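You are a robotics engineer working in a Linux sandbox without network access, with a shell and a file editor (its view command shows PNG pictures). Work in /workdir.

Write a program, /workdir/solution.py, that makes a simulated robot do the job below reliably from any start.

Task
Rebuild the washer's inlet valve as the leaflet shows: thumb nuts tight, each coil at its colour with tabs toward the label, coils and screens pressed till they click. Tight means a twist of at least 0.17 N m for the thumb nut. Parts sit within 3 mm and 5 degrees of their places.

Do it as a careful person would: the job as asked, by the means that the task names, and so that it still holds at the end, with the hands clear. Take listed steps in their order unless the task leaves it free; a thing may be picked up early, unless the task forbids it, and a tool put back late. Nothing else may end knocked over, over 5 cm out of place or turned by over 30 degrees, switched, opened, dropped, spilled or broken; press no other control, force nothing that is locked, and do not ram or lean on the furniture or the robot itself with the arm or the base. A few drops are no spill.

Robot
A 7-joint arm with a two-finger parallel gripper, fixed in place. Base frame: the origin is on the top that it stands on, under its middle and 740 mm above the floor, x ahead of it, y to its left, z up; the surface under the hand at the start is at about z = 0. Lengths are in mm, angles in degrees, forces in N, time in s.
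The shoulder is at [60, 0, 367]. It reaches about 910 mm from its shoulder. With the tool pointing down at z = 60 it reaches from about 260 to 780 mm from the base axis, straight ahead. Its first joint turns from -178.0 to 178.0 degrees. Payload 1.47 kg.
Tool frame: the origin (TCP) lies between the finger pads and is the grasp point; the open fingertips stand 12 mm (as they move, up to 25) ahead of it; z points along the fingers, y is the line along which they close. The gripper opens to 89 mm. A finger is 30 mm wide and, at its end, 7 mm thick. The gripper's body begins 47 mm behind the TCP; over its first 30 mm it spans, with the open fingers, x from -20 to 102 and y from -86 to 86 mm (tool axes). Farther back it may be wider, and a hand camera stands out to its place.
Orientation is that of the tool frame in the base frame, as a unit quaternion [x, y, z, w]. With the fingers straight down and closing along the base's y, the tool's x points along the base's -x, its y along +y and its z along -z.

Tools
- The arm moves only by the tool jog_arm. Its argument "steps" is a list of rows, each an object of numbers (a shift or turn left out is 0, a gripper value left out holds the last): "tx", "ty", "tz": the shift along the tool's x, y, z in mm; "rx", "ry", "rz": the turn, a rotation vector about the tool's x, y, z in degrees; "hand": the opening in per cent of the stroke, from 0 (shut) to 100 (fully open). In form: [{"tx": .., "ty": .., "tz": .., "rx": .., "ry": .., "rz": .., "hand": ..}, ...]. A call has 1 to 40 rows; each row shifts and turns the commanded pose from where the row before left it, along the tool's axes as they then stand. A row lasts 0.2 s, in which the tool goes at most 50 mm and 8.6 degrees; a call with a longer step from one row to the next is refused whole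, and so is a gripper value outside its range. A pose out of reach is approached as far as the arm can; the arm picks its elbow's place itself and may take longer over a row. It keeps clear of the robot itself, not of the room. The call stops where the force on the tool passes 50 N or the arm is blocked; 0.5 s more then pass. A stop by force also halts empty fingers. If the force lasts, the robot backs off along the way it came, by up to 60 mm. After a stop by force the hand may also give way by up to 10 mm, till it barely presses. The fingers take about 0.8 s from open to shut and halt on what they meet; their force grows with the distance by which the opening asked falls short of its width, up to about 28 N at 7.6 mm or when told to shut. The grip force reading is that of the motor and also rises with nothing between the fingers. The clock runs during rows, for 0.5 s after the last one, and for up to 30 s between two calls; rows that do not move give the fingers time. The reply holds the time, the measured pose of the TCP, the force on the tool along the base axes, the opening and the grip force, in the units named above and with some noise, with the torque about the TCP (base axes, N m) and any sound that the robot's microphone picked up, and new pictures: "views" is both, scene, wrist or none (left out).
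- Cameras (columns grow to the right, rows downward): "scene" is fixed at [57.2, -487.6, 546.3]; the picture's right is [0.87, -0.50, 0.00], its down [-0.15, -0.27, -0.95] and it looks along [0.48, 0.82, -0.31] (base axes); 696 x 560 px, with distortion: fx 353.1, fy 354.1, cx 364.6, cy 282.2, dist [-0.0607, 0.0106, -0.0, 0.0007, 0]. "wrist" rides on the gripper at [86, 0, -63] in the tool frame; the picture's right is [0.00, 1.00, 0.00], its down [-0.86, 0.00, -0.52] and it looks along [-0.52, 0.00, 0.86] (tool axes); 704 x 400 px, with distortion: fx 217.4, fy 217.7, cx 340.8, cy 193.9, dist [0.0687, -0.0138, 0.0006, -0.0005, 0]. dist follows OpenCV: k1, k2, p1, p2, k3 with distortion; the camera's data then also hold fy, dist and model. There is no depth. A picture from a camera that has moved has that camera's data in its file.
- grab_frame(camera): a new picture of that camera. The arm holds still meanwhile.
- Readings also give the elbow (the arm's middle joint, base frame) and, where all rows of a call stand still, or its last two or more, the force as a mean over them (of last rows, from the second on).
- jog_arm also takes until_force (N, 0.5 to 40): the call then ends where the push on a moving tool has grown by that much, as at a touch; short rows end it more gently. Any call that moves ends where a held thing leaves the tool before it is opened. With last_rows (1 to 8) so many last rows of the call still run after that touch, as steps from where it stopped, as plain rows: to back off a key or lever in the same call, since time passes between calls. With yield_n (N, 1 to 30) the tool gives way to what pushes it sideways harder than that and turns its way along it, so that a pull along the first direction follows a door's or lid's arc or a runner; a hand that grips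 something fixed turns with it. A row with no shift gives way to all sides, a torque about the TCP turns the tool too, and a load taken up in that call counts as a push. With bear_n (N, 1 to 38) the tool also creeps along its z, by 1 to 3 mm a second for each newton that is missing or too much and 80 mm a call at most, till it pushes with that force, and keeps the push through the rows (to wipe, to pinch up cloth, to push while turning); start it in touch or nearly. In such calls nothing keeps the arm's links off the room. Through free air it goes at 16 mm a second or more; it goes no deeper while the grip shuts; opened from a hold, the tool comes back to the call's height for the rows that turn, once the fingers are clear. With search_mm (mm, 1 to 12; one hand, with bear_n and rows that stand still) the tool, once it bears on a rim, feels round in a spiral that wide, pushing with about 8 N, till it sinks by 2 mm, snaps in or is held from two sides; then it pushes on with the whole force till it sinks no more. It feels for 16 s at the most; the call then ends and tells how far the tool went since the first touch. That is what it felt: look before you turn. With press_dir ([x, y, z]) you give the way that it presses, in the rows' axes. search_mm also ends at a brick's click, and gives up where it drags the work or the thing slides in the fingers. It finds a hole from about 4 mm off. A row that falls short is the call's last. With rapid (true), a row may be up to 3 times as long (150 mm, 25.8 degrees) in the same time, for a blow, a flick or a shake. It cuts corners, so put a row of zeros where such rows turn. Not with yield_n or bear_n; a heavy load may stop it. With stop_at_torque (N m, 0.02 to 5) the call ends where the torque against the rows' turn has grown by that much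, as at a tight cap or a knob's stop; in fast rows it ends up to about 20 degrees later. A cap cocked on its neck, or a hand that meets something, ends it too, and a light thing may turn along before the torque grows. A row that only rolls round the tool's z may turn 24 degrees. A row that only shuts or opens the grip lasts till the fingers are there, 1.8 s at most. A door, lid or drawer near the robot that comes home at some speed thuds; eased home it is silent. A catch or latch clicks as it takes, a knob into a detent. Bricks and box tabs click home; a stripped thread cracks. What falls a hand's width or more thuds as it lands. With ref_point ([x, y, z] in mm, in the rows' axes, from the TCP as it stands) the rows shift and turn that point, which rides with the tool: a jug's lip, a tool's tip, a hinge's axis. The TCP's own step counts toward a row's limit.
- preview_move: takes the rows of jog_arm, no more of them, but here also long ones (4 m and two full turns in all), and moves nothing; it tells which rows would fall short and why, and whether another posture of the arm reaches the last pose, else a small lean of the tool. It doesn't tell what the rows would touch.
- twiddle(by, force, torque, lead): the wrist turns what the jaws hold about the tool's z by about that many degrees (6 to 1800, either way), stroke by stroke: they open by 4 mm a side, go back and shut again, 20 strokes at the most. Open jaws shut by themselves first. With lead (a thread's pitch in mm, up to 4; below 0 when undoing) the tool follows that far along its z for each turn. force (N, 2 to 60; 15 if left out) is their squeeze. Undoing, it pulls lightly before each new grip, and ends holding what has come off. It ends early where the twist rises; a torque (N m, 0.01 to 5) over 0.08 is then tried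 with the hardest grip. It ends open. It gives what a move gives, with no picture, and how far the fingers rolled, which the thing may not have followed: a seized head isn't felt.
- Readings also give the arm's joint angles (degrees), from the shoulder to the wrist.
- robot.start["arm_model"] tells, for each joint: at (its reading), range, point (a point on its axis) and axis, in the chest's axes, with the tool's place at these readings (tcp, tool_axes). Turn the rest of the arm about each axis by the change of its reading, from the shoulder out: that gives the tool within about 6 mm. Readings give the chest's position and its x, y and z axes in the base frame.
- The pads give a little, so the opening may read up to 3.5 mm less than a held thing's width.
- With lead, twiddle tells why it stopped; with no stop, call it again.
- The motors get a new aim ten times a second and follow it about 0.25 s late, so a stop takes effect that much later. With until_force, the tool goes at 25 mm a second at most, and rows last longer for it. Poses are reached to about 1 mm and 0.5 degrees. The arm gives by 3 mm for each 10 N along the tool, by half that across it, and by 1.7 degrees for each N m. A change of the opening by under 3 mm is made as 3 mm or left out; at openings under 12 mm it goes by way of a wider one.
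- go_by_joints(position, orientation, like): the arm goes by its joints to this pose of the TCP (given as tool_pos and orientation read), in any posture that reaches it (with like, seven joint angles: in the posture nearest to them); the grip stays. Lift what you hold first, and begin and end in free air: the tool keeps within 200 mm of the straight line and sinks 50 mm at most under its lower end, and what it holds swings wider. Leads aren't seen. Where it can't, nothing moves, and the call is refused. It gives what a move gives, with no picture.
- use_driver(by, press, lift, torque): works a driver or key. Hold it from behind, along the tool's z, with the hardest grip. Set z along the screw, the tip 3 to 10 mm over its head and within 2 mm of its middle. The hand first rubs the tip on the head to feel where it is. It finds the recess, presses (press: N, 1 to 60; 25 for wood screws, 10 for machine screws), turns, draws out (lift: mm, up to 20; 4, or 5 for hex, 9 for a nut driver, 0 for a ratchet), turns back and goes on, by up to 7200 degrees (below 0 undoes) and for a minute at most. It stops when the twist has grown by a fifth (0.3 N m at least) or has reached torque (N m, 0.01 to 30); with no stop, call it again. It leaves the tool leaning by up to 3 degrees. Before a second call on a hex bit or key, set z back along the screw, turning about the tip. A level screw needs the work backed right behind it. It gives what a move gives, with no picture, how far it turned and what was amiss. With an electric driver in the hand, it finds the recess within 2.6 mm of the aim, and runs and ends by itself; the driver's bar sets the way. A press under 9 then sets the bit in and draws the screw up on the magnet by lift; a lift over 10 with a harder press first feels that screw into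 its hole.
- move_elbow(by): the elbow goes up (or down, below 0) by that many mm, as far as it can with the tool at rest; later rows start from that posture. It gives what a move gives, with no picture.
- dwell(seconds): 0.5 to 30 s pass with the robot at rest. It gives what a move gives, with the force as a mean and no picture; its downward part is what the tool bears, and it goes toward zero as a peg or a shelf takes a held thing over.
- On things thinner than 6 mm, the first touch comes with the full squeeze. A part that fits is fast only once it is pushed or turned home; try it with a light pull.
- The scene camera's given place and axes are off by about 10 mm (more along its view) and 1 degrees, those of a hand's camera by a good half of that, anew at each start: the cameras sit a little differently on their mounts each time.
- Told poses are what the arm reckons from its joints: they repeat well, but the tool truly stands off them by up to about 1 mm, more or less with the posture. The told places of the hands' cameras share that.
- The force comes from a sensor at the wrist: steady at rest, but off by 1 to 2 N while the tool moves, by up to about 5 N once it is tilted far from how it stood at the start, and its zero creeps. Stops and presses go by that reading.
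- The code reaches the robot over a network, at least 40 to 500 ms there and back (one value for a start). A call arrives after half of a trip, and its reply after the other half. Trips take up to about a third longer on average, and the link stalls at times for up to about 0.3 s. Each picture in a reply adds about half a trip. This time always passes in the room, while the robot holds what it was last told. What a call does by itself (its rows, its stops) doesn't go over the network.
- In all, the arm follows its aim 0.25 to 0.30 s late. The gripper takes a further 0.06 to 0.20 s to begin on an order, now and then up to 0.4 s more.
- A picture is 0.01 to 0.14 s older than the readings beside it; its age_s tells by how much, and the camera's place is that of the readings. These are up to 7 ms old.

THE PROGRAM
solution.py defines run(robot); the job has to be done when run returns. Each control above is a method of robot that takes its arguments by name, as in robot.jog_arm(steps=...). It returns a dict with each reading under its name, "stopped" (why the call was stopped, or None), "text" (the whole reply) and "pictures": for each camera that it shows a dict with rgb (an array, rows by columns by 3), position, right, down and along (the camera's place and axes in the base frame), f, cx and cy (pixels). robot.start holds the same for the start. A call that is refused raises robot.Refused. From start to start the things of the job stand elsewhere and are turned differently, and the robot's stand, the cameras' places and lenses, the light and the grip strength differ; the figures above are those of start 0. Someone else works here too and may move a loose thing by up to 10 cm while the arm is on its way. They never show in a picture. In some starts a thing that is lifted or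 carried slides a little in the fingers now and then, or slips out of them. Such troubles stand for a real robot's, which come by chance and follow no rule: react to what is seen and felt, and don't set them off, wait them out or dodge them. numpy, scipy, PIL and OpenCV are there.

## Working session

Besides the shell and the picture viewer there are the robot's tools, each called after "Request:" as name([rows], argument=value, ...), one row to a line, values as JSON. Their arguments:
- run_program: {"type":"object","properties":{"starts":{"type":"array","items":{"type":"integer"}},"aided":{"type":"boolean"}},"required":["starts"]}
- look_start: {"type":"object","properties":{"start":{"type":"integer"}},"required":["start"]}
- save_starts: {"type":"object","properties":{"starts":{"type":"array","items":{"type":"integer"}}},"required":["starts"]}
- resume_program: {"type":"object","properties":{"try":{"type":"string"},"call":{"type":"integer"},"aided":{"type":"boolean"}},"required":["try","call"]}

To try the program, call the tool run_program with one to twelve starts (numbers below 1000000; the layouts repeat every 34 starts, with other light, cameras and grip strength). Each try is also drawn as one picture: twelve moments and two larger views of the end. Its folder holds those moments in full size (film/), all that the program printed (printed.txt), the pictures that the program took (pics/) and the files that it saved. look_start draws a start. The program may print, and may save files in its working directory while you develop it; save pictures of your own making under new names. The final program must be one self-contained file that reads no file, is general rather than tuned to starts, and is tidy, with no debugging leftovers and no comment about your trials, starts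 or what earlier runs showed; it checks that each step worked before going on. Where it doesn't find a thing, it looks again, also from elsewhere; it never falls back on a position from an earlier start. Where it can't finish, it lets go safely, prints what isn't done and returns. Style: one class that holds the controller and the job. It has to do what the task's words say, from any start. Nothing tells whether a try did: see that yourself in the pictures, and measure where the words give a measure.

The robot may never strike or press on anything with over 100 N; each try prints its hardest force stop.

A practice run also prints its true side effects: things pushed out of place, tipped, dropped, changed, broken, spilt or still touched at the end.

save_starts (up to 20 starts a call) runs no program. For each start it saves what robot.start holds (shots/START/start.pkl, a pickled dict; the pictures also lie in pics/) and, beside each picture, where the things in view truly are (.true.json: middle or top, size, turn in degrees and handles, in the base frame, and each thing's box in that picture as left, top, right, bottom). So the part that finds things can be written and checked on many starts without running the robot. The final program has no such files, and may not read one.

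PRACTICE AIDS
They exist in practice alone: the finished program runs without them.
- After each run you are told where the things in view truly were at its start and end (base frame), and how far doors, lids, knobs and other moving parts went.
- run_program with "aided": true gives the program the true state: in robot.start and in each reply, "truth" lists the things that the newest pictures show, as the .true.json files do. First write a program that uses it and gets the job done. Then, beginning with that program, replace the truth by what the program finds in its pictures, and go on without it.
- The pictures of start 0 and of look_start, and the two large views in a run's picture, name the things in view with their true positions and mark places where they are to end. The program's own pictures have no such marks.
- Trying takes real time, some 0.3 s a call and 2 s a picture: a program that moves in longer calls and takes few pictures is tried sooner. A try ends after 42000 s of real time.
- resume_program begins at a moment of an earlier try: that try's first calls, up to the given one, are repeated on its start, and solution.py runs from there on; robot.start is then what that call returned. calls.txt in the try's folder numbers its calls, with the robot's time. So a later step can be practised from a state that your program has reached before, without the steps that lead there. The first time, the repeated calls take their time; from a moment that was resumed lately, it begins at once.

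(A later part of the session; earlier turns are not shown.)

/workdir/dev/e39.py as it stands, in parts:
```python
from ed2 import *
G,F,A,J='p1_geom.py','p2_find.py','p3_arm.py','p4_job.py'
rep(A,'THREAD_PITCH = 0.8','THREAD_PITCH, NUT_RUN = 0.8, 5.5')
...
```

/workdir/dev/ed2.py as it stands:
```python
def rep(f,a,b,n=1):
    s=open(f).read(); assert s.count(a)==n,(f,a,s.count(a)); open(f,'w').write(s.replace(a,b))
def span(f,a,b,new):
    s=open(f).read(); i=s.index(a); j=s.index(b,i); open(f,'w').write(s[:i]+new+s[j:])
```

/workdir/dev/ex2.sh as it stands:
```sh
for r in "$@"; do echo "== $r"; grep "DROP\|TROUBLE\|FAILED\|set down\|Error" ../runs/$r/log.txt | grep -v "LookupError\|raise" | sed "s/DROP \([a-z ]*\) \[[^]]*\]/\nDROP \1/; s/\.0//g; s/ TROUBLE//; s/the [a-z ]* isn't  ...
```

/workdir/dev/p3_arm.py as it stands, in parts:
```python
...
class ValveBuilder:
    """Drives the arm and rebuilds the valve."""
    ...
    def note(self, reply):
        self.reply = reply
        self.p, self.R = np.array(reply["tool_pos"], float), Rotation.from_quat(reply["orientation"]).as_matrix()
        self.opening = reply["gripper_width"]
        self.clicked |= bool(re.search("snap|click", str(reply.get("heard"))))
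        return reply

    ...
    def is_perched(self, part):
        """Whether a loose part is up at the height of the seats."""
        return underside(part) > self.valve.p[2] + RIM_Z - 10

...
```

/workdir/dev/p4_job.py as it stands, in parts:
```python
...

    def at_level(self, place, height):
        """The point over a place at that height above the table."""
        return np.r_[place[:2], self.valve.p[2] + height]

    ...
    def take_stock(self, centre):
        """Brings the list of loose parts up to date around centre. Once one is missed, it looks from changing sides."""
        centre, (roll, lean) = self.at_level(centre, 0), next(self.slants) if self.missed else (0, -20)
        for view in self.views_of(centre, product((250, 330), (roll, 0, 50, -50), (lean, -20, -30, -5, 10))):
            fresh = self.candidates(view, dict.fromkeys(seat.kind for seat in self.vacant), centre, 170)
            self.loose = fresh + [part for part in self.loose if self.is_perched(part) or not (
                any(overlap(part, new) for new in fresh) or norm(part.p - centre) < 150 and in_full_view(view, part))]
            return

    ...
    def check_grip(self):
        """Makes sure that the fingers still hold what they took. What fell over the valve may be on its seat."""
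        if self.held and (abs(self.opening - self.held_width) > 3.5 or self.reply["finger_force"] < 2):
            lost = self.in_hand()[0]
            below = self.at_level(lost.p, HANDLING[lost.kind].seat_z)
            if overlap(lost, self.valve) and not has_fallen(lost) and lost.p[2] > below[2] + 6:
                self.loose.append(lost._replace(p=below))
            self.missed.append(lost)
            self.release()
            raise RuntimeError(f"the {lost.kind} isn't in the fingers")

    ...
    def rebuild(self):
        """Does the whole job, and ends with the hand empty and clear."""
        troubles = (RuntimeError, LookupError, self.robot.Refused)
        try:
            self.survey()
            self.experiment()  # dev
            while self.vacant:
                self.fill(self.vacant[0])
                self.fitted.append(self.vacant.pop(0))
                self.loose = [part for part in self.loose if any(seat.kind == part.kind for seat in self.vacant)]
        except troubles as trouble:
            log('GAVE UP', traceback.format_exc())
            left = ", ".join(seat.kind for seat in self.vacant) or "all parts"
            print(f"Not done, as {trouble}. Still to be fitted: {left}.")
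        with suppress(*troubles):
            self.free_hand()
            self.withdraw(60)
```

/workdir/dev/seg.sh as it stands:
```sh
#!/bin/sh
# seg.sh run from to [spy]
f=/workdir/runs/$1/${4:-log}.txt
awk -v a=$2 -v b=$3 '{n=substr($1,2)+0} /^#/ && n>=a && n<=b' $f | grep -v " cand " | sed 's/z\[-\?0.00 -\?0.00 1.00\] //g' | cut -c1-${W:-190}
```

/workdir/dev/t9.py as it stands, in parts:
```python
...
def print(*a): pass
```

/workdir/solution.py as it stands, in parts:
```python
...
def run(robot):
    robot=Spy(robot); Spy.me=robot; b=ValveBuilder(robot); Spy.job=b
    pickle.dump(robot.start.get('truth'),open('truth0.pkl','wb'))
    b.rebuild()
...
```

Request:
run_program(starts=[179,180,181,182,183,184,185,186], aided=true)

```text
start 179: the program ran to its end; ended at 4824 s after 1291 calls; force stops 0; side effects: none; picture: runs/025_start179/film.png
truly, at the start (base frame, mm): inlet valve body middle [526.0, 147.0, 26.0], turned -27.0 degrees; diaphragm middle [232.0, 184.0, 7.0], turned -14.0 degrees; guide tube middle [246.0, 238.0, 20.0], turned -14.0 degrees; diaphragm middle [285.0, 171.0, 7.0], turned -14.0 degrees; guide tube middle [299.0, 224.0, 20.0], turned -14.0 degrees; diaphragm middle [339.0, 157.0, 7.0], turned -14.0 degrees; guide tube middle [352.0, 210.0, 20.0], turned -14.0 degrees; retainer plate middle [782.0, 157.0, 12.0], turned -14.0 degrees; thumb nut middle [735.0, 113.0, 9.0], turned -14.0 degrees; thumb nut middle [803.0, 95.0, 9.0], turned -14.0 degrees; red coil middle [818.0, 35.0, 18.0], turned -14.0 degrees; yellow coil middle [692.0, 67.0, 18.0], turned -14.0 degrees; blue coil middle [755.0, 51.0, 18.0], turned -14.0 degrees; inlet screen middle [284.0, 285.0, 12.0], turned -14.0 degrees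; inlet screen middle [342.0, 270.0, 12.0], turned -14.0 degrees
truly, at the end (base frame, mm): inlet valve body middle [526.0, 147.0, 26.0], turned -27.0 degrees; diaphragm middle [559.0, 125.0, 42.0], turned -43.0 degrees; guide tube middle [525.0, 142.0, 59.0], turned -70.0 degrees; guide tube middle [520.0, 65.0, 10.0], turned 17.0 degrees; guide tube middle [488.0, 160.0, 59.0], turned 64.0 degrees; retainer plate middle [525.0, 143.0, 46.0], turned -27.0 degrees; thumb nut middle [473.0, 171.0, 55.0], turned -107.0 degrees; thumb nut middle [452.0, 179.0, 57.0], turned -25.0 degrees; red coil middle [345.0, 269.0, 18.0], turned -150.0 degrees; yellow coil middle [525.0, 142.0, 69.0], turned -27.0 degrees; blue coil middle [558.0, 125.0, 62.0], turned -27.0 degrees; inlet screen middle [576.0, 174.0, 49.0], turned -41.0 degrees; inlet screen middle [519.0, 203.0, 49.0], turned -12.0 degrees; coil tray middle [769.0, 104.0, 2.0], turned -14.0 degrees; small red t-shirt middle [720.0, 363.0, 26.0], its own corners (two of the hem, then the upper outer ends) [[717.0, 397.0, 4.0], [704.0, 374.0, -4.0], [622.0, 328.0, -4.0], [824.0, 365.0, -3.0]], the middle of its top edge [726.0, 317.0, -3.0], 22% lying open; diaphragm tray middle [299.0, 224.0, 0.0], turned -14.0 degrees

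start 180: the program ran to its end; ended at 2296 s after 1060 calls; force stops 0; side effects: none; picture: runs/025_start180/film.png
truly, at the start (base frame, mm): inlet valve body middle [465.0, 236.0, 30.0], turned -135.0 degrees; diaphragm middle [185.0, 151.0, 11.0], turned 6.0 degrees; guide tube middle [179.0, 206.0, 25.0], turned 6.0 degrees; diaphragm middle [240.0, 157.0, 11.0], turned 6.0 degrees; guide tube middle [234.0, 211.0, 25.0], turned 6.0 degrees; diaphragm middle [294.0, 162.0, 11.0], turned 6.0 degrees; guide tube middle [289.0, 217.0, 25.0], turned 6.0 degrees; retainer plate middle [713.0, 328.0, 17.0], turned 8.0 degrees; thumb nut middle [686.0, 269.0, 13.0], turned 8.0 degrees; thumb nut middle [755.0, 278.0, 13.0], turned 8.0 degrees; red coil middle [792.0, 227.0, 23.0], turned 8.0 degrees; yellow coil middle [663.0, 210.0, 23.0], turned 8.0 degrees; blue coil middle [728.0, 219.0, 23.0], turned 8.0 degrees; inlet screen middle [199.0, 263.0, 16.0], turned 6.0 degrees; inlet screen middle [258.0, 269.0, 16.0], turned 6.0 degrees; small red t-shirt middle [582.0, 487.0, 30.0], its own corners (two of the hem, then the upper outer ends) [[567.0, 517.0, 8.0], [563.0, 491.0, 1.0], [502.0, 420.0, 1.0], [678.0, 524.0, 2.0]], the middle of its top edge [603.0, 445.0, 2.0], 22% lying open
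truly, at the end (base frame, mm): inlet valve body middle [465.0, 236.0, 30.0], turned -135.0 degrees; guide tube middle [434.0, 211.0, 64.0], turned 23.0 degrees; guide tube middle [462.0, 239.0, 64.0], turned -9.0 degrees; guide tube middle [490.0, 268.0, 64.0], turned -8.0 degrees; retainer plate middle [461.0, 239.0, 51.0], turned 45.0 degrees; thumb nut middle [517.0, 296.0, 57.0], turned 0.0 degrees; thumb nut middle [405.0, 182.0, 57.0], turned 167.0 degrees; red coil middle [490.0, 268.0, 74.0], turned -134.0 degrees; yellow coil middle [462.0, 239.0, 74.0], turned -133.0 degrees; blue coil middle [434.0, 211.0, 74.0], turned -133.0 degrees; inlet screen middle [476.0, 180.0, 54.0], turned -39.0 degrees; inlet screen middle [521.0, 226.0, 54.0], turned -7.0 degrees; diaphragm tray middle [234.0, 211.0, 4.0], turned 6.0 degrees; coil tray middle [721.0, 273.0, 6.0], turned 8.0 degrees; small red t-shirt middle [582.0, 487.0, 30.0], its own corners (two of the hem, then the upper outer ends) [[567.0, 517.0, 8.0], [563.0, 491.0, 1.0], [502.0, 420.0, 1.0], [678.0, 524.0, 2.0]], the middle of its top edge [603.0, 445.0, 2.0], 22% lying open; inlet valve leaflet middle [111.0, 451.0, 133.0], turned 10.0 degrees

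start 181: the program ran to its end; ended at 2746 s after 940 calls; force stops 0; side effects: none; picture: runs/025_start181/film.png
truly, at the start (base frame, mm): inlet valve body middle [398.0, 348.0, 22.0], turned 11.0 degrees; diaphragm middle [137.0, 272.0, 3.0], turned 13.0 degrees; guide tube middle [124.0, 326.0, 17.0], turned 13.0 degrees; diaphragm middle [190.0, 285.0, 3.0], turned 13.0 degrees; guide tube middle [178.0, 338.0, 17.0], turned 13.0 degrees; diaphragm middle [244.0, 297.0, 3.0], turned 13.0 degrees; guide tube middle [231.0, 351.0, 17.0], turned 13.0 degrees; retainer plate middle [631.0, 504.0, 9.0], turned 14.0 degrees; thumb nut middle [610.0, 442.0, 5.0], turned 14.0 degrees; thumb nut middle [678.0, 460.0, 5.0], turned 14.0 degrees; red coil middle [721.0, 414.0, 15.0], turned 14.0 degrees; yellow coil middle [595.0, 382.0, 15.0], turned 14.0 degrees; blue coil middle [658.0, 398.0, 15.0], turned 14.0 degrees; inlet screen middle [136.0, 385.0, 8.0], turned 13.0 degrees; inlet screen middle [194.0, 399.0, 8.0], turned 13.0 degrees
truly, at the end (base frame, mm): inlet valve body middle [398.0, 348.0, 22.0], turned 11.0 degrees; guide tube middle [438.0, 351.0, 56.0], turned -37.0 degrees; guide tube middle [399.0, 343.0, 56.0], turned -5.0 degrees; guide tube middle [360.0, 336.0, 56.0], turned -3.0 degrees; retainer plate middle [398.0, 343.0, 43.0], turned 11.0 degrees; thumb nut middle [471.0, 348.0, 51.0], turned 15.0 degrees; thumb nut middle [320.0, 327.0, 49.0], turned -28.0 degrees; red coil middle [360.0, 336.0, 66.0], turned 11.0 degrees; yellow coil middle [399.0, 343.0, 66.0], turned 12.0 degrees; blue coil middle [438.0, 351.0, 66.0], turned 10.0 degrees; inlet screen middle [420.0, 400.0, 45.0], turned 25.0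 degrees; inlet screen middle [357.0, 388.0, 45.0], turned 24.0 degrees; coil tray middle [644.0, 451.0, -2.0], turned 14.0 degrees; diaphragm tray middle [178.0, 338.0, -4.0], turned 13.0 degrees; small red t-shirt middle [487.0, 656.0, 22.0], its own corners (two of the hem, then the upper outer ends) [[469.0, 685.0, 0.0], [468.0, 658.0, -7.0], [416.0, 580.0, -7.0], [578.0, 705.0, -7.0]], the middle of its top edge [513.0, 618.0, -7.0], 22% lying open

start 182: the program ran to its end; ended at 4928 s after 1236 calls; force stops 0; side effects: none; picture: runs/025_start182/film.png
truly, at the start (base frame, mm): inlet valve body middle [458.0, 170.0, 24.0], turned -55.0 degrees; diaphragm middle [162.0, 143.0, 5.0], turned 5.0 degrees; guide tube middle [157.0, 197.0, 19.0], turned 5.0 degrees; diaphragm middle [217.0, 148.0, 5.0], turned 5.0 degrees; guide tube middle [212.0, 203.0, 19.0], turned 5.0 degrees; diaphragm middle [272.0, 153.0, 5.0], turned 5.0 degrees; guide tube middle [267.0, 208.0, 19.0], turned 5.0 degrees; retainer plate middle [700.0, 319.0, 11.0], turned -1.0 degrees; thumb nut middle [664.0, 265.0, 7.0], turned -1.0 degrees; thumb nut middle [734.0, 264.0, 7.0], turned -1.0 degrees; red coil middle [763.0, 208.0, 17.0], turned -1.0 degrees; yellow coil middle [633.0, 210.0, 17.0], turned -1.0 degrees; blue coil middle [698.0, 209.0, 17.0], turned -1.0 degrees; inlet screen middle [177.0, 254.0, 10.0], turned 5.0 degrees; inlet screen middle [236.0, 260.0, 10.0], turned 5.0 degrees; diaphragm tray middle [212.0, 203.0, -2.0], turned 5.0 degrees
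truly, at the end (base frame, mm): inlet valve body middle [458.0, 170.0, 24.0], turned -55.0 degrees; guide tube middle [455.0, 167.0, 58.0], turned 52.0 degrees; guide tube middle [477.0, 134.0, 58.0], turned -8.0 degrees; guide tube middle [431.0, 200.0, 58.0], turned -20.0 degrees; retainer plate middle [453.0, 167.0, 45.0], turned -55.0 degrees; thumb nut middle [378.0, 214.0, 16.0], turned 170.0 degrees; thumb nut middle [408.0, 233.0, 51.0], turned -9.0 degrees; red coil middle [431.0, 200.0, 68.0], turned -56.0 degrees; yellow coil middle [455.0, 167.0, 68.0], turned -56.0 degrees; blue coil middle [503.0, 162.0, 55.0], turned -49.0 degrees; inlet screen middle [515.0, 171.0, 47.0], turned -26.0 degrees; inlet screen middle [478.0, 223.0, 47.0], turned 12.0 degrees; coil tray middle [699.0, 264.0, 0.0], turned -1.0 degrees

start 183: the program ran to its end; ended at 3744 s after 1316 calls; force stops 0; side effects: none; picture: runs/025_start183/film.png
truly, at the start (base frame, mm): inlet valve body middle [485.0, 155.0, 27.0], turned -9.0 degrees; diaphragm middle [179.0, 156.0, 8.0], turned -6.0 degrees; guide tube middle [185.0, 211.0, 22.0], turned -6.0 degrees; diaphragm middle [234.0, 150.0, 8.0], turned -6.0 degrees; guide tube middle [240.0, 205.0, 22.0], turned -6.0 degrees; diaphragm middle [288.0, 145.0, 8.0], turned -6.0 degrees; guide tube middle [294.0, 199.0, 22.0], turned -6.0 degrees; retainer plate middle [728.0, 209.0, 14.0], turned -6.0 degrees; thumb nut middle [687.0, 158.0, 10.0], turned -6.0 degrees; thumb nut middle [757.0, 150.0, 10.0], turned -6.0 degrees; red coil middle [781.0, 92.0, 20.0], turned -6.0 degrees; yellow coil middle [651.0, 106.0, 20.0], turned -6.0 degrees; blue coil middle [716.0, 99.0, 20.0], turned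 -6.0 degrees; inlet screen middle [216.0, 263.0, 13.0], turned -6.0 degrees; inlet screen middle [275.0, 257.0, 13.0], turned -6.0 degrees; inlet valve leaflet middle [318.0, 471.0, 129.0], turned -7.0 degrees
truly, at the end (base frame, mm): inlet valve body middle [485.0, 154.0, 27.0], turned -8.0 degrees; guide tube middle [525.0, 144.0, 61.0], turned -15.0 degrees; guide tube middle [484.0, 149.0, 61.0], turned -43.0 degrees; guide tube middle [445.0, 155.0, 61.0], turned 89.0 degrees; retainer plate middle [485.0, 150.0, 48.0], turned -8.0 degrees; thumb nut middle [426.0, 160.0, 57.0], turned -91.0 degrees; thumb nut middle [405.0, 161.0, 59.0], turned -10.0 degrees; red coil middle [279.0, 238.0, 20.0], turned 11.0 degrees; yellow coil middle [634.0, 162.0, 15.0], turned 170.0 degrees; blue coil middle [525.0, 144.0, 71.0], turned -10.0 degrees; inlet screen middle [524.0, 196.0, 50.0], turned -48.0 degrees; inlet screen middle [461.0, 205.0, 50.0], turned -7.0 degrees; coil tray middle [722.0, 154.0, 3.0], turned -6.0 degrees; small red t-shirt middle [636.0, 404.0, 27.0], its own corners (two of the hem, then the upper outer ends) [[628.0, 436.0, 5.0], [619.0, 412.0, -2.0], [544.0, 355.0, -2.0], [738.0, 420.0, -2.0]], the middle of its top edge [648.0, 358.0, -2.0], 22% lying open; diaphragm tray middle [240.0, 205.0, 1.0], turned -6.0 degrees; inlet valve leaflet middle [318.0, 471.0, 129.0], turned -7.0 degrees

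start 184: the program ran to its end; ended at 3654 s after 1177 calls; force stops 0; side effects: none; picture: runs/025_start184/film.png
truly, at the start (base frame, mm): inlet valve body middle [399.0, 229.0, 27.0], turned -92.0 degrees; diaphragm middle [155.0, 127.0, 8.0], turned 7.0 degrees; guide tube middle [149.0, 182.0, 21.0], turned 7.0 degrees; diaphragm middle [210.0, 134.0, 8.0], turned 7.0 degrees; guide tube middle [203.0, 188.0, 21.0], turned 7.0 degrees; diaphragm middle [264.0, 140.0, 8.0], turned 7.0 degrees; guide tube middle [258.0, 195.0, 21.0], turned 7.0 degrees; retainer plate middle [670.0, 297.0, 13.0], turned 11.0 degrees; thumb nut middle [646.0, 237.0, 10.0], turned 11.0 degrees; thumb nut middle [715.0, 249.0, 10.0], turned 11.0 degrees; red coil middle [754.0, 201.0, 19.0], turned 11.0 degrees; yellow coil middle [627.0, 177.0, 19.0], turned 11.0 degrees; blue coil middle [691.0, 189.0, 19.0], turned 11.0 degrees; inlet screen middle [167.0, 240.0, 13.0], turned 7.0 degrees; inlet screen middle [227.0, 246.0, 13.0], turned 7.0 degrees; diaphragm tray middle [203.0, 188.0, 1.0], turned 7.0 degrees
truly, at the end (base frame, mm): inlet valve body middle [399.0, 229.0, 27.0], turned -92.0 degrees; diaphragm middle [395.0, 187.0, 43.0], turned -36.0 degrees; guide tube middle [344.0, 174.0, 19.0], turned -131.0 degrees; guide tube middle [394.0, 229.0, 60.0], turned 46.0 degrees; guide tube middle [395.0, 270.0, 60.0], turned 10.0 degrees; retainer plate middle [394.0, 230.0, 47.0], turned 89.0 degrees; thumb nut middle [382.0, 381.0, 7.0], turned 111.0 degrees; thumb nut middle [396.0, 309.0, 54.0], turned 39.0 degrees; red coil middle [395.0, 270.0, 70.0], turned -92.0 degrees; yellow coil middle [394.0, 229.0, 70.0], turned -92.0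 degrees; blue coil middle [393.0, 186.0, 67.0], turned -93.0 degrees; inlet screen middle [445.0, 195.0, 50.0], turned -26.0 degrees; inlet screen middle [447.0, 259.0, 50.0], turned -22.0 degrees; diaphragm tray middle [203.0, 188.0, 1.0], turned 7.0 degrees; inlet valve leaflet middle [204.0, 456.0, 129.0], turned 12.0 degrees; coil tray middle [681.0, 243.0, 3.0], turned 11.0 degrees

start 185: the program ran to its end; ended at 4520 s after 1333 calls; force stops 0; side effects: none; picture: runs/025_start185/film.png
truly, at the start (base frame, mm): inlet valve body middle [286.0, -408.0, 30.0], turned -27.0 degrees; diaphragm middle [347.0, -696.0, 11.0], turned 90.0 degrees; guide tube middle [292.0, -695.0, 24.0], turned 90.0 degrees; diaphragm middle [347.0, -641.0, 11.0], turned 90.0 degrees; guide tube middle [292.0, -640.0, 24.0], turned 90.0 degrees; diaphragm middle [347.0, -586.0, 11.0], turned 90.0 degrees; guide tube middle [292.0, -585.0, 24.0], turned 90.0 degrees; retainer plate middle [242.0, -159.0, 16.0], turned 90.0 degrees; thumb nut middle [297.0, -194.0, 13.0], turned 90.0 degrees; thumb nut middle [298.0, -124.0, 13.0], turned 90.0 degrees; red coil middle [353.0, -94.0, 22.0], turned 90.0 degrees; yellow coil middle [352.0, -224.0, 22.0], turned 90.0 degrees; blue coil middle [352.0, -159.0, 22.0], turned 90.0 degrees; inlet screen middle [237.0, -670.0, 16.0], turned 90.0 degrees; inlet screen middle [237.0, -610.0, 16.0], turned 90.0 degrees; small red t-shirt middle [54.0, -266.0, 30.0], its own corners (two of the hem, then the upper outer ends) [[22.0, -278.0, 8.0], [48.0, -285.0, 0.0], [112.0, -353.0, 0.0], [27.0, -167.0, 1.0]], the middle of its top edge [98.0, -250.0, 1.0], 22% lying open
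truly, at the end (base frame, mm): inlet valve body middle [286.0, -408.0, 30.0], turned -27.0 degrees; guide tube middle [321.0, -431.0, 63.0], turned 117.0 degrees; guide tube middle [284.0, -412.0, 63.0], turned 90.0 degrees; guide tube middle [249.0, -395.0, 63.0], turned 93.0 degrees; retainer plate middle [284.0, -413.0, 50.0], turned 153.0 degrees; thumb nut middle [213.0, -376.0, 57.0], turned 42.0 degrees; thumb nut middle [337.0, -446.0, 59.0], turned 46.0 degrees; red coil middle [249.0, -395.0, 73.0], turned -27.0 degrees; yellow coil middle [309.0, -425.0, 65.0], turned 153.0 degrees; blue coil middle [358.0, -224.0, 22.0], turned -30.0 degrees; inlet screen middle [336.0, -380.0, 53.0], turned 123.0 degrees; inlet screen middle [279.0, -351.0, 53.0], turned 93.0 degrees; coil tray middle [297.0, -159.0, 6.0], turned 90.0 degrees; small red t-shirt middle [54.0, -266.0, 30.0], its own corners (two of the hem, then the upper outer ends) [[22.0, -278.0, 8.0], [48.0, -285.0, 0.0], [112.0, -353.0, 0.0], [27.0, -167.0, 1.0]], the middle of its top edge [98.0, -250.0, 1.0], 22% lying open

start 186: the program ran to its end; ended at 1711 s after 765 calls; force stops 0; side effects: none; picture: runs/025_start186/film.png
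truly, at the start (base frame, mm): inlet valve body middle [482.0, 211.0, 29.0], turned -178.0 degrees; diaphragm middle [188.0, 176.0, 10.0], turned -4.0 degrees; guide tube middle [191.0, 231.0, 24.0], turned -4.0 degrees; diaphragm middle [243.0, 173.0, 10.0], turned -4.0 degrees; guide tube middle [246.0, 228.0, 24.0], turned -4.0 degrees; diaphragm middle [297.0, 169.0, 10.0], turned -4.0 degrees; guide tube middle [301.0, 224.0, 24.0], turned -4.0 degrees; retainer plate middle [740.0, 254.0, 16.0], turned -3.0 degrees; thumb nut middle [702.0, 201.0, 12.0], turned -3.0 degrees; thumb nut middle [772.0, 197.0, 12.0], turned -3.0 degrees; red coil middle [799.0, 141.0, 22.0], turned -3.0 degrees; yellow coil middle [669.0, 148.0, 22.0], turned -3.0 degrees; blue coil middle [734.0, 144.0, 22.0], turned -3.0 degrees; inlet screen middle [220.0, 284.0, 15.0], turned -4.0 degrees; inlet screen middle [280.0, 281.0, 15.0], turned -4.0 degrees; inlet valve leaflet middle [255.0, 499.0, 132.0], turned -1.0 degrees
truly, at the end (base frame, mm): inlet valve body middle [482.0, 211.0, 29.0], turned -178.0 degrees; guide tube middle [482.0, 215.0, 63.0], turned -33.0 degrees; guide tube middle [484.0, 177.0, 21.0], turned -30.0 degrees; diaphragm middle [522.0, 218.0, 45.0], turned -1.0 degrees; guide tube middle [442.0, 214.0, 63.0], turned -33.0 degrees; retainer plate middle [481.0, 214.0, 51.0], turned 2.0 degrees; thumb nut middle [562.0, 218.0, 58.0], turned 113.0 degrees; thumb nut middle [402.0, 213.0, 56.0], turned -141.0 degrees; red coil middle [520.0, 185.0, 67.0], turned -10.0 degrees; yellow coil middle [482.0, 215.0, 73.0], turned -179.0 degrees; blue coil middle [442.0, 213.0, 73.0], turned -178.0 degrees; inlet screen middle [452.0, 163.0, 53.0], turned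 -34.0 degrees; inlet screen middle [516.0, 165.0, 53.0], turned -32.0 degrees; diaphragm tray middle [246.0, 228.0, 3.0], turned -4.0 degrees; small red t-shirt middle [634.0, 442.0, 29.0], its own corners (two of the hem, then the upper outer ends) [[625.0, 475.0, 7.0], [617.0, 450.0, 0.0], [544.0, 390.0, 0.0], [736.0, 463.0, 1.0]], the middle of its top edge [648.0, 398.0, 1.0], 22% lying open; inlet valve leaflet middle [255.0, 499.0, 132.0], turned -1.0 degrees
```

```bash
cd /workdir/dev && sh ex2.sh $(cd ../runs; ls -d 025_*) | sed "s/the [a-z ]* can't be brought over its seat/B/g; s/the [a-z ]* doesn't go in/I/g; s/FAILED the \([a-z ]*\) can't be fitted/FAIL(\1)/g; s/the [a-z ]* isn't on its seat/N/g" | cut -c1-260
```

```text
== 025_start179
#93  
 diaphragm [([-280,-95,11],0),([-227,-83,11],0),([-41,1,48],15)] #95 F #237  
 guide tube [([-292,-40,24],0),([3,-6,72],5),([-41,1,63],0)] #239 F #250 S #289 G #357 FAILED no guide tube is to be found #364 W #403 W #441  
 thumb nut [([-63,-6,60],90),([269,87,13],0)] #443 F #508 W #526 W #550 W #581 W #642 W #695 W #714 W #784 FAILED no thumb nut is to be found #905 I #910 sett0 #946 I #951 sett0 #981 I #986 sett0 #1016 I #1021 sett0 #1050 I #1055 sett0 #1085 I #1090 sett0 #111

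== 025_start180
#159  
 diaphragm [([42,1,51],26),([1,-0,46],0),([-40,-1,46],0)] #161 F #346  
 thumb nut [([-79,2,57],0),([84,-41,22],180)] #348 F #407 W #469 the thumb nut can't be taken up the right way round #516 sett120 #563 sett143 #573 W #625 sett120 #657 sett120 #667 W #714 sett108 #738 sett0 #888  
 red coil [([29,-132,14],90)] #890 F #900 W #922 sett10 #982 F 

== 025_start181
#153  
 diaphragm [([0,-0,46],0),([38,1,50],25),([-40,1,46],0)] #155 F #341  
 thumb nut [([73,-8,59],17),([-80,-1,57],0)] #343 F #396 W #433 W #486 W #548 W #590 W #684 FAILED no thumb nut is to be found #765  
 screen [([32,52,55],0),([-32,53,53],0)] #767 F 

== 025_start182
#129  
 diaphragm [([-146,-254,11],0),([-0,0,46],0),([-40,-0,46],0)] #131 F #234 I #240 sett0 #336 W #365  
 thumb nut [([-82,-35,22],180),([81,285,13],0)] #367 F #408 F #446 W #490 sett42 #503 W #560 sett27 #632 W #653 W #674 W #718 W #765 W #786 W #826 W #895 W #969 FAILED no thumb nut is to be found #1158  
 blue coil [([33,37,61],113)] #1160 F #1169 W #1233 FAILED no blue coil is to be found 

== 025_start183
#159  
 diaphragm [([41,-2,50],23),([-0,-0,46],0),([-40,-0,46],0)] #161 F #291 W #320  
 thumb nut [([-64,5,60],90),([270,41,13],0)] #322 F #392 N #430 N #496 W #519 W #535 W #552 W #606 W #657 sett5 #698 W #743 W #781 W #836 S #837 FAIL(thumb nut) #960 I #965 sett0 #971 G #999 I #1004 sett0 #1043 I #1048 sett0 #1085 I #1090 

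== 025_start184
#165  
 diaphragm [([46,-1,52],89),([0,0,47],0),([-41,0,47],0)] #167 F #217 W #295 FAILED no diaphragm is to be found #371  
 guide tube [([56,-48,23],101),([-1,0,64],0),([-41,0,64],0)] #373 F #383 W #395 G #412 G #429 G #446 G #463 G #480 G #497 G #498 FAIL(guide tube) #522 I #528 sett0 #549 F #578 I #584 sett0 #608 F #632 F #660 I #666 sett0 #706 W #736  
 thumb nut [([-154,-12,11],90),([-30,321,14],0)] #738 F #777 F #837 G #841 G #851 W #870 W #881 W #898 W #933 W #946 W #958 W #959 FAIL(thumb nut) 

== 025_start185
#93  
 diaphragm [([185,-224,12],0),([160,-175,12],0),([-40,1,49],14)] #95 F #334  
 thumb nut [([-80,-0,58],0),([64,-6,60],90)] #336 F #367 G #443 W #527 W #595 W #640 W #673 W #715 W #799 W #800 FAIL(thumb nut) #939  
 yellow coil [([10,3,95],32)] #941 F #956 W #1008 FAILED no yellow coil is to be found #1040 B #1045 sett0 #1075 I #1080 sett0 #1111 I #1116 sett0 #1146 I #1151 sett0 #1181 I #1214 I #1222 sett0 #1252 I #1257 sett0 #1288 

== 025_start186
#93  
 diaphragm [([295,32,11],0),([240,37,11],0),([-39,-1,50],22)] #95 F #128 W #228  
 guide tube [([291,-23,25],0),([-1,39,22],100),([181,-13,25],0)] #230 F #415 F #444  
 thumb nut [([-80,-0,59],0),([116,70,11],90)] #446 F #485 W #532 sett11 
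```

```bash
cd /workdir/dev && W=120 ./seg.sh 025_start186 230 275 | grep "sight\|lower\| seat\|====="; echo; W=120 ./seg.sh 025_start182 367 655 | grep "sight\|set down\|TRUE\|TROUBLE\|grip" | sed 's/thumb nut //; s/  */ /g' | uniq -f1 | head -50
```

```text
#231 ===== guide tube -40.00 136.23
#240 sight 0.42 <guide tube [527.87 219.28 55.18] t97 yaw29.0> False
#246 sight 0.68 <guide tube [191.24 231.34 4.34] t0 yaw-0.0> False
#248 sighted <guide tube [191.42 231.29 4.24] t0 yaw-0.0>
#250 sighted <guide tube [191.35 231.34 4.32] t0 yaw-0.0>
#261 lower [-0.11 0.33 6.97] (0.00, 0.40, 0.00) None
#266 seat guide tube 0.45 (1.00, 1.00, 1.00) 0.63 0.19
#266 ===== guide tube 0.00 160.05
#272 sight 0.54 <guide tube [522.77 218.14 42.54] t0 yaw-0.0> False

#367 TROUBLE the isn't in the fingers
#380 TRUE [378.0, 214.0, 16.0] y170.0 t180 [8.0, 25.0]
#392 grip [731.68 263.26 32.78] -158.60 [0.10 0.04 -0.99]
#399 sight 0.83 <[733.60 264.22 -1.06] t0 yaw0.0> False
#401 sighted <[733.65 264.06 -0.99] t0 yaw0.0>
#401 TRUE [734.0, 264.0, 7.0] y-1.0 t0 [-1.0, 16.0]
#403 sighted <[733.69 264.10 -1.10] t0 yaw-0.0>
#403 TRUE [734.0, 264.0, 7.0] y-1.0 t0 [-1.0, 16.0]
#408 TROUBLE the isn't in the fingers
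#421 TRUE [378.0, 214.0, 16.0] y170.0 t180 [8.0, 25.0]
#433 grip [738.77 246.53 32.78] -200.18 [0.10 -0.04 -0.99]
#440 sight 0.59 <[737.01 255.88 10.37] t91 yaw112.8> False
#440 grip [381.06 214.78 34.43] -165.16 [-0.03 -0.01 -1.00]
#446 sight 0.30 <[358.53 202.98 19.12] t89 yaw36.8> False
#446 TROUBLE the isn't where it was
#460 TRUE [378.0, 214.0, 16.0] y170.0 t180 [8.0, 25.0]
#472 grip [741.48 243.28 32.33] 76.96 [0.04 0.17 -0.98]
#479 sight 0.68 <[736.38 255.50 9.84] t91 yaw115.1> False
#481 sighted <[736.58 256.18 9.26] t91 yaw24.0>
#481 TRUE [740.0, 248.0, 10.0] y24.0 t90 [-6.0, 25.0]
#483 sighted <[736.50 256.05 9.41] t91 yaw24.1>
#483 TRUE [740.0, 248.0, 10.0] y24.0 t90 [-6.0, 25.0]
#490 set down <[664.42 265.51 6.02] t42 yaw51.9>
#497 grip [635.14 227.53 31.92] -158.42 [0.00 0.00 -1.00]
#503 sight 0.37 <[625.00 211.98 -1.06] t0 yaw0.0> True
#503 TROUBLE the isn't where it was
#516 TRUE [378.0, 214.0, 16.0] y170.0 t180 [8.0, 25.0]
#528 grip [658.81 270.14 32.80] -2.12 [0.03 -0.00 -1.00]
#535 sight 0.50 <[664.75 271.68 -0.93] t0 yaw0.0> False
#535 grip [664.75 271.68 32.05] -155.81 [0.00 0.00 -1.00]
#542 sight 0.64 <[665.82 262.57 10.39] t91 yaw-125.2> False
#542 grip [677.21 278.43 31.58] -125.69 [-0.06 -0.08 -0.99]
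#549 sight 0.74 <[665.98 262.50 10.15] t91 yaw-124.8> False
#551 sighted <[665.67 262.34 9.75] t91 yaw144.6>
#551 TRUE [671.0, 269.0, 10.0] y-35.0 t90 [-5.0, 24.0]
#553 sighted <[665.71 262.42 9.92] t91 yaw144.2>
#553 TRUE [671.0, 269.0, 10.0] y-35.0 t90 [-5.0, 24.0]
#560 set down <[666.04 262.40 1.25] t27 yaw96.7>
#567 grip [665.97 262.38 31.92] -156.59 [0.00 0.00 -1.00]
#573 sight 0.79 <[665.69 262.52 -1.06] t0 yaw0.0> False
#575 sighted <[665.54 262.38 -1.44] t0 yaw0.0>
#575 TRUE [666.0, 262.0, 7.0] y-49.0 t0 [-1.0, 16.0]
#577 sighted <[666.10 262.63 -0.58] t0 yaw0.0>
#577 TRUE [666.0, 262.0, 7.0] y-49.0 t0 [-1.0, 16.0]
#584 TRUE [408.0, 233.0, 110.0] y16.0 t0 [101.0, 118.0]
#586 TRUE [407.0, 234.0, 73.0] y16.0 t0 [64.0, 81.0]
#601 TRUE [408.0, 233.0, 51.0] y-9.0 t0 [43.0, 60.0]
#627 grip [380.54 215.14 34.48] -159.37 [-0.03 -0.01 -1.00]
#632 sight 0 None False
#632 TROUBLE the isn't where it was
```

```bash
cd /workdir/dev && cat > gr2.py <<'EOF'
import glob,re,collections,math
C=collections.Counter(); S=collections.Counter(); R=collections.Counter()
for r in sorted(glob.glob('/workdir/runs/01[2378]_start*')+glob.glob('/workdir/runs/02[03-9]_start*')+glob.glob('/workdir/runs/03*_start*')):
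    try: L=open(r+'/spy.txt').read().split('\n')
    except: continue
    ev=[]
    for i,l in enumerate(L):
        m=re.search(r'n=1 hand=(\d+) -> \[([-\d.]+), ([-\d.]+), ([-\d.]+)\].* w([\d.]+) g([\d.]+)',l)
        if m and float(m[6])>10 and float(m[4])<55:
            w=float(m[5]); k='thin' if w<13 else 'screen' if w<18 else 'nut' if w<25 else 'coil' if w<30 else 'plate'
            rad=math.hypot(float(m[2])-60,float(m[3]))
            z='far' if rad>560 else 'near'
            C[k,z]+=1
            s=[x for x in L[i+1:i+9] if 'held thing left' in x]
            if s: S[k,z]+=1; ev.append(f"{k}@{rad:.0f} g{float(m[6]):.0f} +{float(s[0].split()[1])-float(l.split()[1]):.1f}s")
    if ev: print(r[-12:],'; '.join(ev))
print('; '.join(f"{k[0]} {k[1]} {S[k]}/{C[k]}" for k in sorted(C)))
EOF
python3 gr2.py; W=170 ./seg.sh 025_start182 403 408 spy | sed 's/ T\[[^]]*\]//'
```

```text
013_start104 coil@707 g23 +2.9s
013_start107 plate@731 g23 +3.8s
017_start102 coil@763 g24 +2.4s; coil@706 g25 +3.6s
018_start102 nut@753 g27 +3.2s
018_start122 nut@242 g22 +1.6s
018_start123 coil@732 g24 +1.6s; nut@719 g28 +2.9s; nut@722 g26 +3.0s
020_start118 nut@735 g23 +4.2s
023_start162 thin@697 g22 +8.9s
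025_start180 coil@640 g22 +3.4s
025_start183 coil@335 g25 +2.0s
025_start184 plate@679 g25 +1.5s; plate@677 g22 +3.8s; plate@677 g22 +4.4s
coil far 5/106; coil near 1/79; nut far 4/81; nut near 1/47; plate far 4/45; plate near 0/20; screen far 0/35; screen near 0/71; thin far 1/143; thin near 0/232
#403 760.1 jog_arm views=wrist n=1 -> [730.9, 262.6, 33.1] F[0.2, 0.0, -0.2] w38.8 g0.0  
#404 761.0 jog_arm until_force=5 n=1 tx=0.03 ty=-0.02 tz=0.12 -> [730.9, 262.6, 33.1] F[0.3, 0.1, -0.3] w38.8 g0.0  
#405 762.3 jog_arm n=1 hand=16 -> [730.9, 262.6, 33.1] F[0.1, 0.0, -0.2] w22.8 g22.5  
#406 763.7 jog_arm until_force=7 n=4 tz=-20.0 -> [728.6, 261.8, 52.3] F[0.4, 0.0, -0.3] w22.8 g1.0  
#407 764.9 jog_arm n=1 hand=37 -> [728.8, 262.2, 52.9] F[0.5, -0.3, -0.4] w32.9 g0.1  
#408 766.9 jog_arm until_force=7 n=6 tz=-30.0 -> [726.3, 261.0, 82.2] F[0.0, 0.0, -0.6] w32.9 g0.1  
```

```bash
cd /workdir/dev && cat > e40.py <<'EOF'
from ed2 import *
G,F,A,J='p1_geom.py','p2_find.py','p3_arm.py','p4_job.py'
rep(J,'''        if self.held and (abs(self.opening - self.held_width) > 3.5 or''','''        if self.held and self.reply["finger_force"] < 2:
            self.note(self.robot.jog_arm(steps=[{}]))
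        if self.held and (abs(self.opening - self.held_width) > 3.5 or''')
rep(J,'''                self.loose = [part for part in self.loose if any(seat.kind == part.kind for seat in self.vacant)]
''','''                self.loose = [part for part in self.loose if part.kind in self.wanted() and not self.is_perched(part)]
''')
rep(J,'dict.fromkeys(seat.kind for seat in self.vacant)','self.wanted()')
rep(J,'''    def at_level(self''','''    def wanted(self):
        """The kinds of part that are still needed."""
        return list(dict.fromkeys(seat.kind for seat in self.vacant))

    def at_level(self''')
EOF
python3 e40.py
cat > mkfinal.py <<'EOF'
import re,ast,builtins
src=''.join(open(f'/workdir/dev/{f}').read() for f in ('p1_geom.py','p2_find.py','p3_arm.py','p4_job.py'))
L=[l for l in src.split('\n') if not re.match(r'\s*log\(',l) and not l.endswith('# dev')]
src='\n'.join(L).rstrip()+'\n\n\ndef run(robot):\n    ValveBuilder(robot).rebuild()\n'
open('/workdir/solution.py','w').write(src)
t=ast.parse(src)
for i,l in enumerate(src.split('\n'),1):
    if len(l)>120: print('long',i,len(l),l.strip()[:70])
names=set(re.findall(r'\w+',src))
for n in ast.walk(t):
    ids=[n.name] if isinstance(n,ast.FunctionDef) else [n.id] if isinstance(n,ast.Name) else [n.attr] if isinstance(n,ast.Attribute) and getattr(n.value,'id','')=='self' else [n.asname or n.name] if isinstance(n,ast.alias) else []
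    for x in ids:
        if len(re.findall(r'\b'+x+r'\b',src))==1 and not hasattr(builtins,x): print('once',x)
print(len(src.split('\n')),'lines')
EOF
python3 mkfinal.py
```

```text
long 944 123 if self.watch_valve(view) or self.watch_valve(view, 0.45, detect_valve
long 1062 123 corner, corner_after = (3 * axes[2, 2] + offset * axes[2, 0] - 15 * ab
long 1086 122 mistaken = part.kind not in COILS and any(overlap(coil, part) for coil
1429 lines
```

```bash
cd /workdir/dev && python3 mkfinal.py; wc -l /workdir/solution.py; grep -n "self.watch_valve(view) or\|corner, corner_after =\|mistaken =\|misfits" p4_job.py p3_arm.py p2_find.py p1_geom.py
```

```text
long 944 123 if self.watch_valve(view) or self.watch_valve(view, 0.45, detect_valve
long 1062 123 corner, corner_after = (3 * axes[2, 2] + offset * axes[2, 0] - 15 * ab
long 1086 122 mistaken = part.kind not in COILS and any(overlap(coil, part) for coil
1429 lines
1428 /workdir/solution.py
p4_job.py:32:            if self.watch_valve(view) or self.watch_valve(view, 0.45, detect_valve(view, self.valve.p[2], self.fitted)[0]):
p4_job.py:151:                corner, corner_after = (3 * axes[2, 2] + offset * axes[2, 0] - 15 * abs(axes[2, 0]) for axes in (R, after))
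p4_job.py:176:        mistaken = part.kind not in COILS and any(overlap(coil, part) for coil in self.candidates(view, COILS, part.p, 0))
p3_arm.py:273:            self.mount, self.valve, misfits = solve_mount(sightings)
p3_arm.py:274:            log('calib', edge_score(view, valve), self.mount, self.valve.p, heading(self.valve.R[:, 0]), misfits)
p3_arm.py:275:            if misfits.max() > 8:
p3_arm.py:276:                sightings.pop(misfits.argmax())
p3_arm.py:281:        self.mount, self.valve, misfits = solve_mount(sightings, self.feel_level())
p3_arm.py:282:        log('felt', self.mount, self.valve.p, misfits)
```

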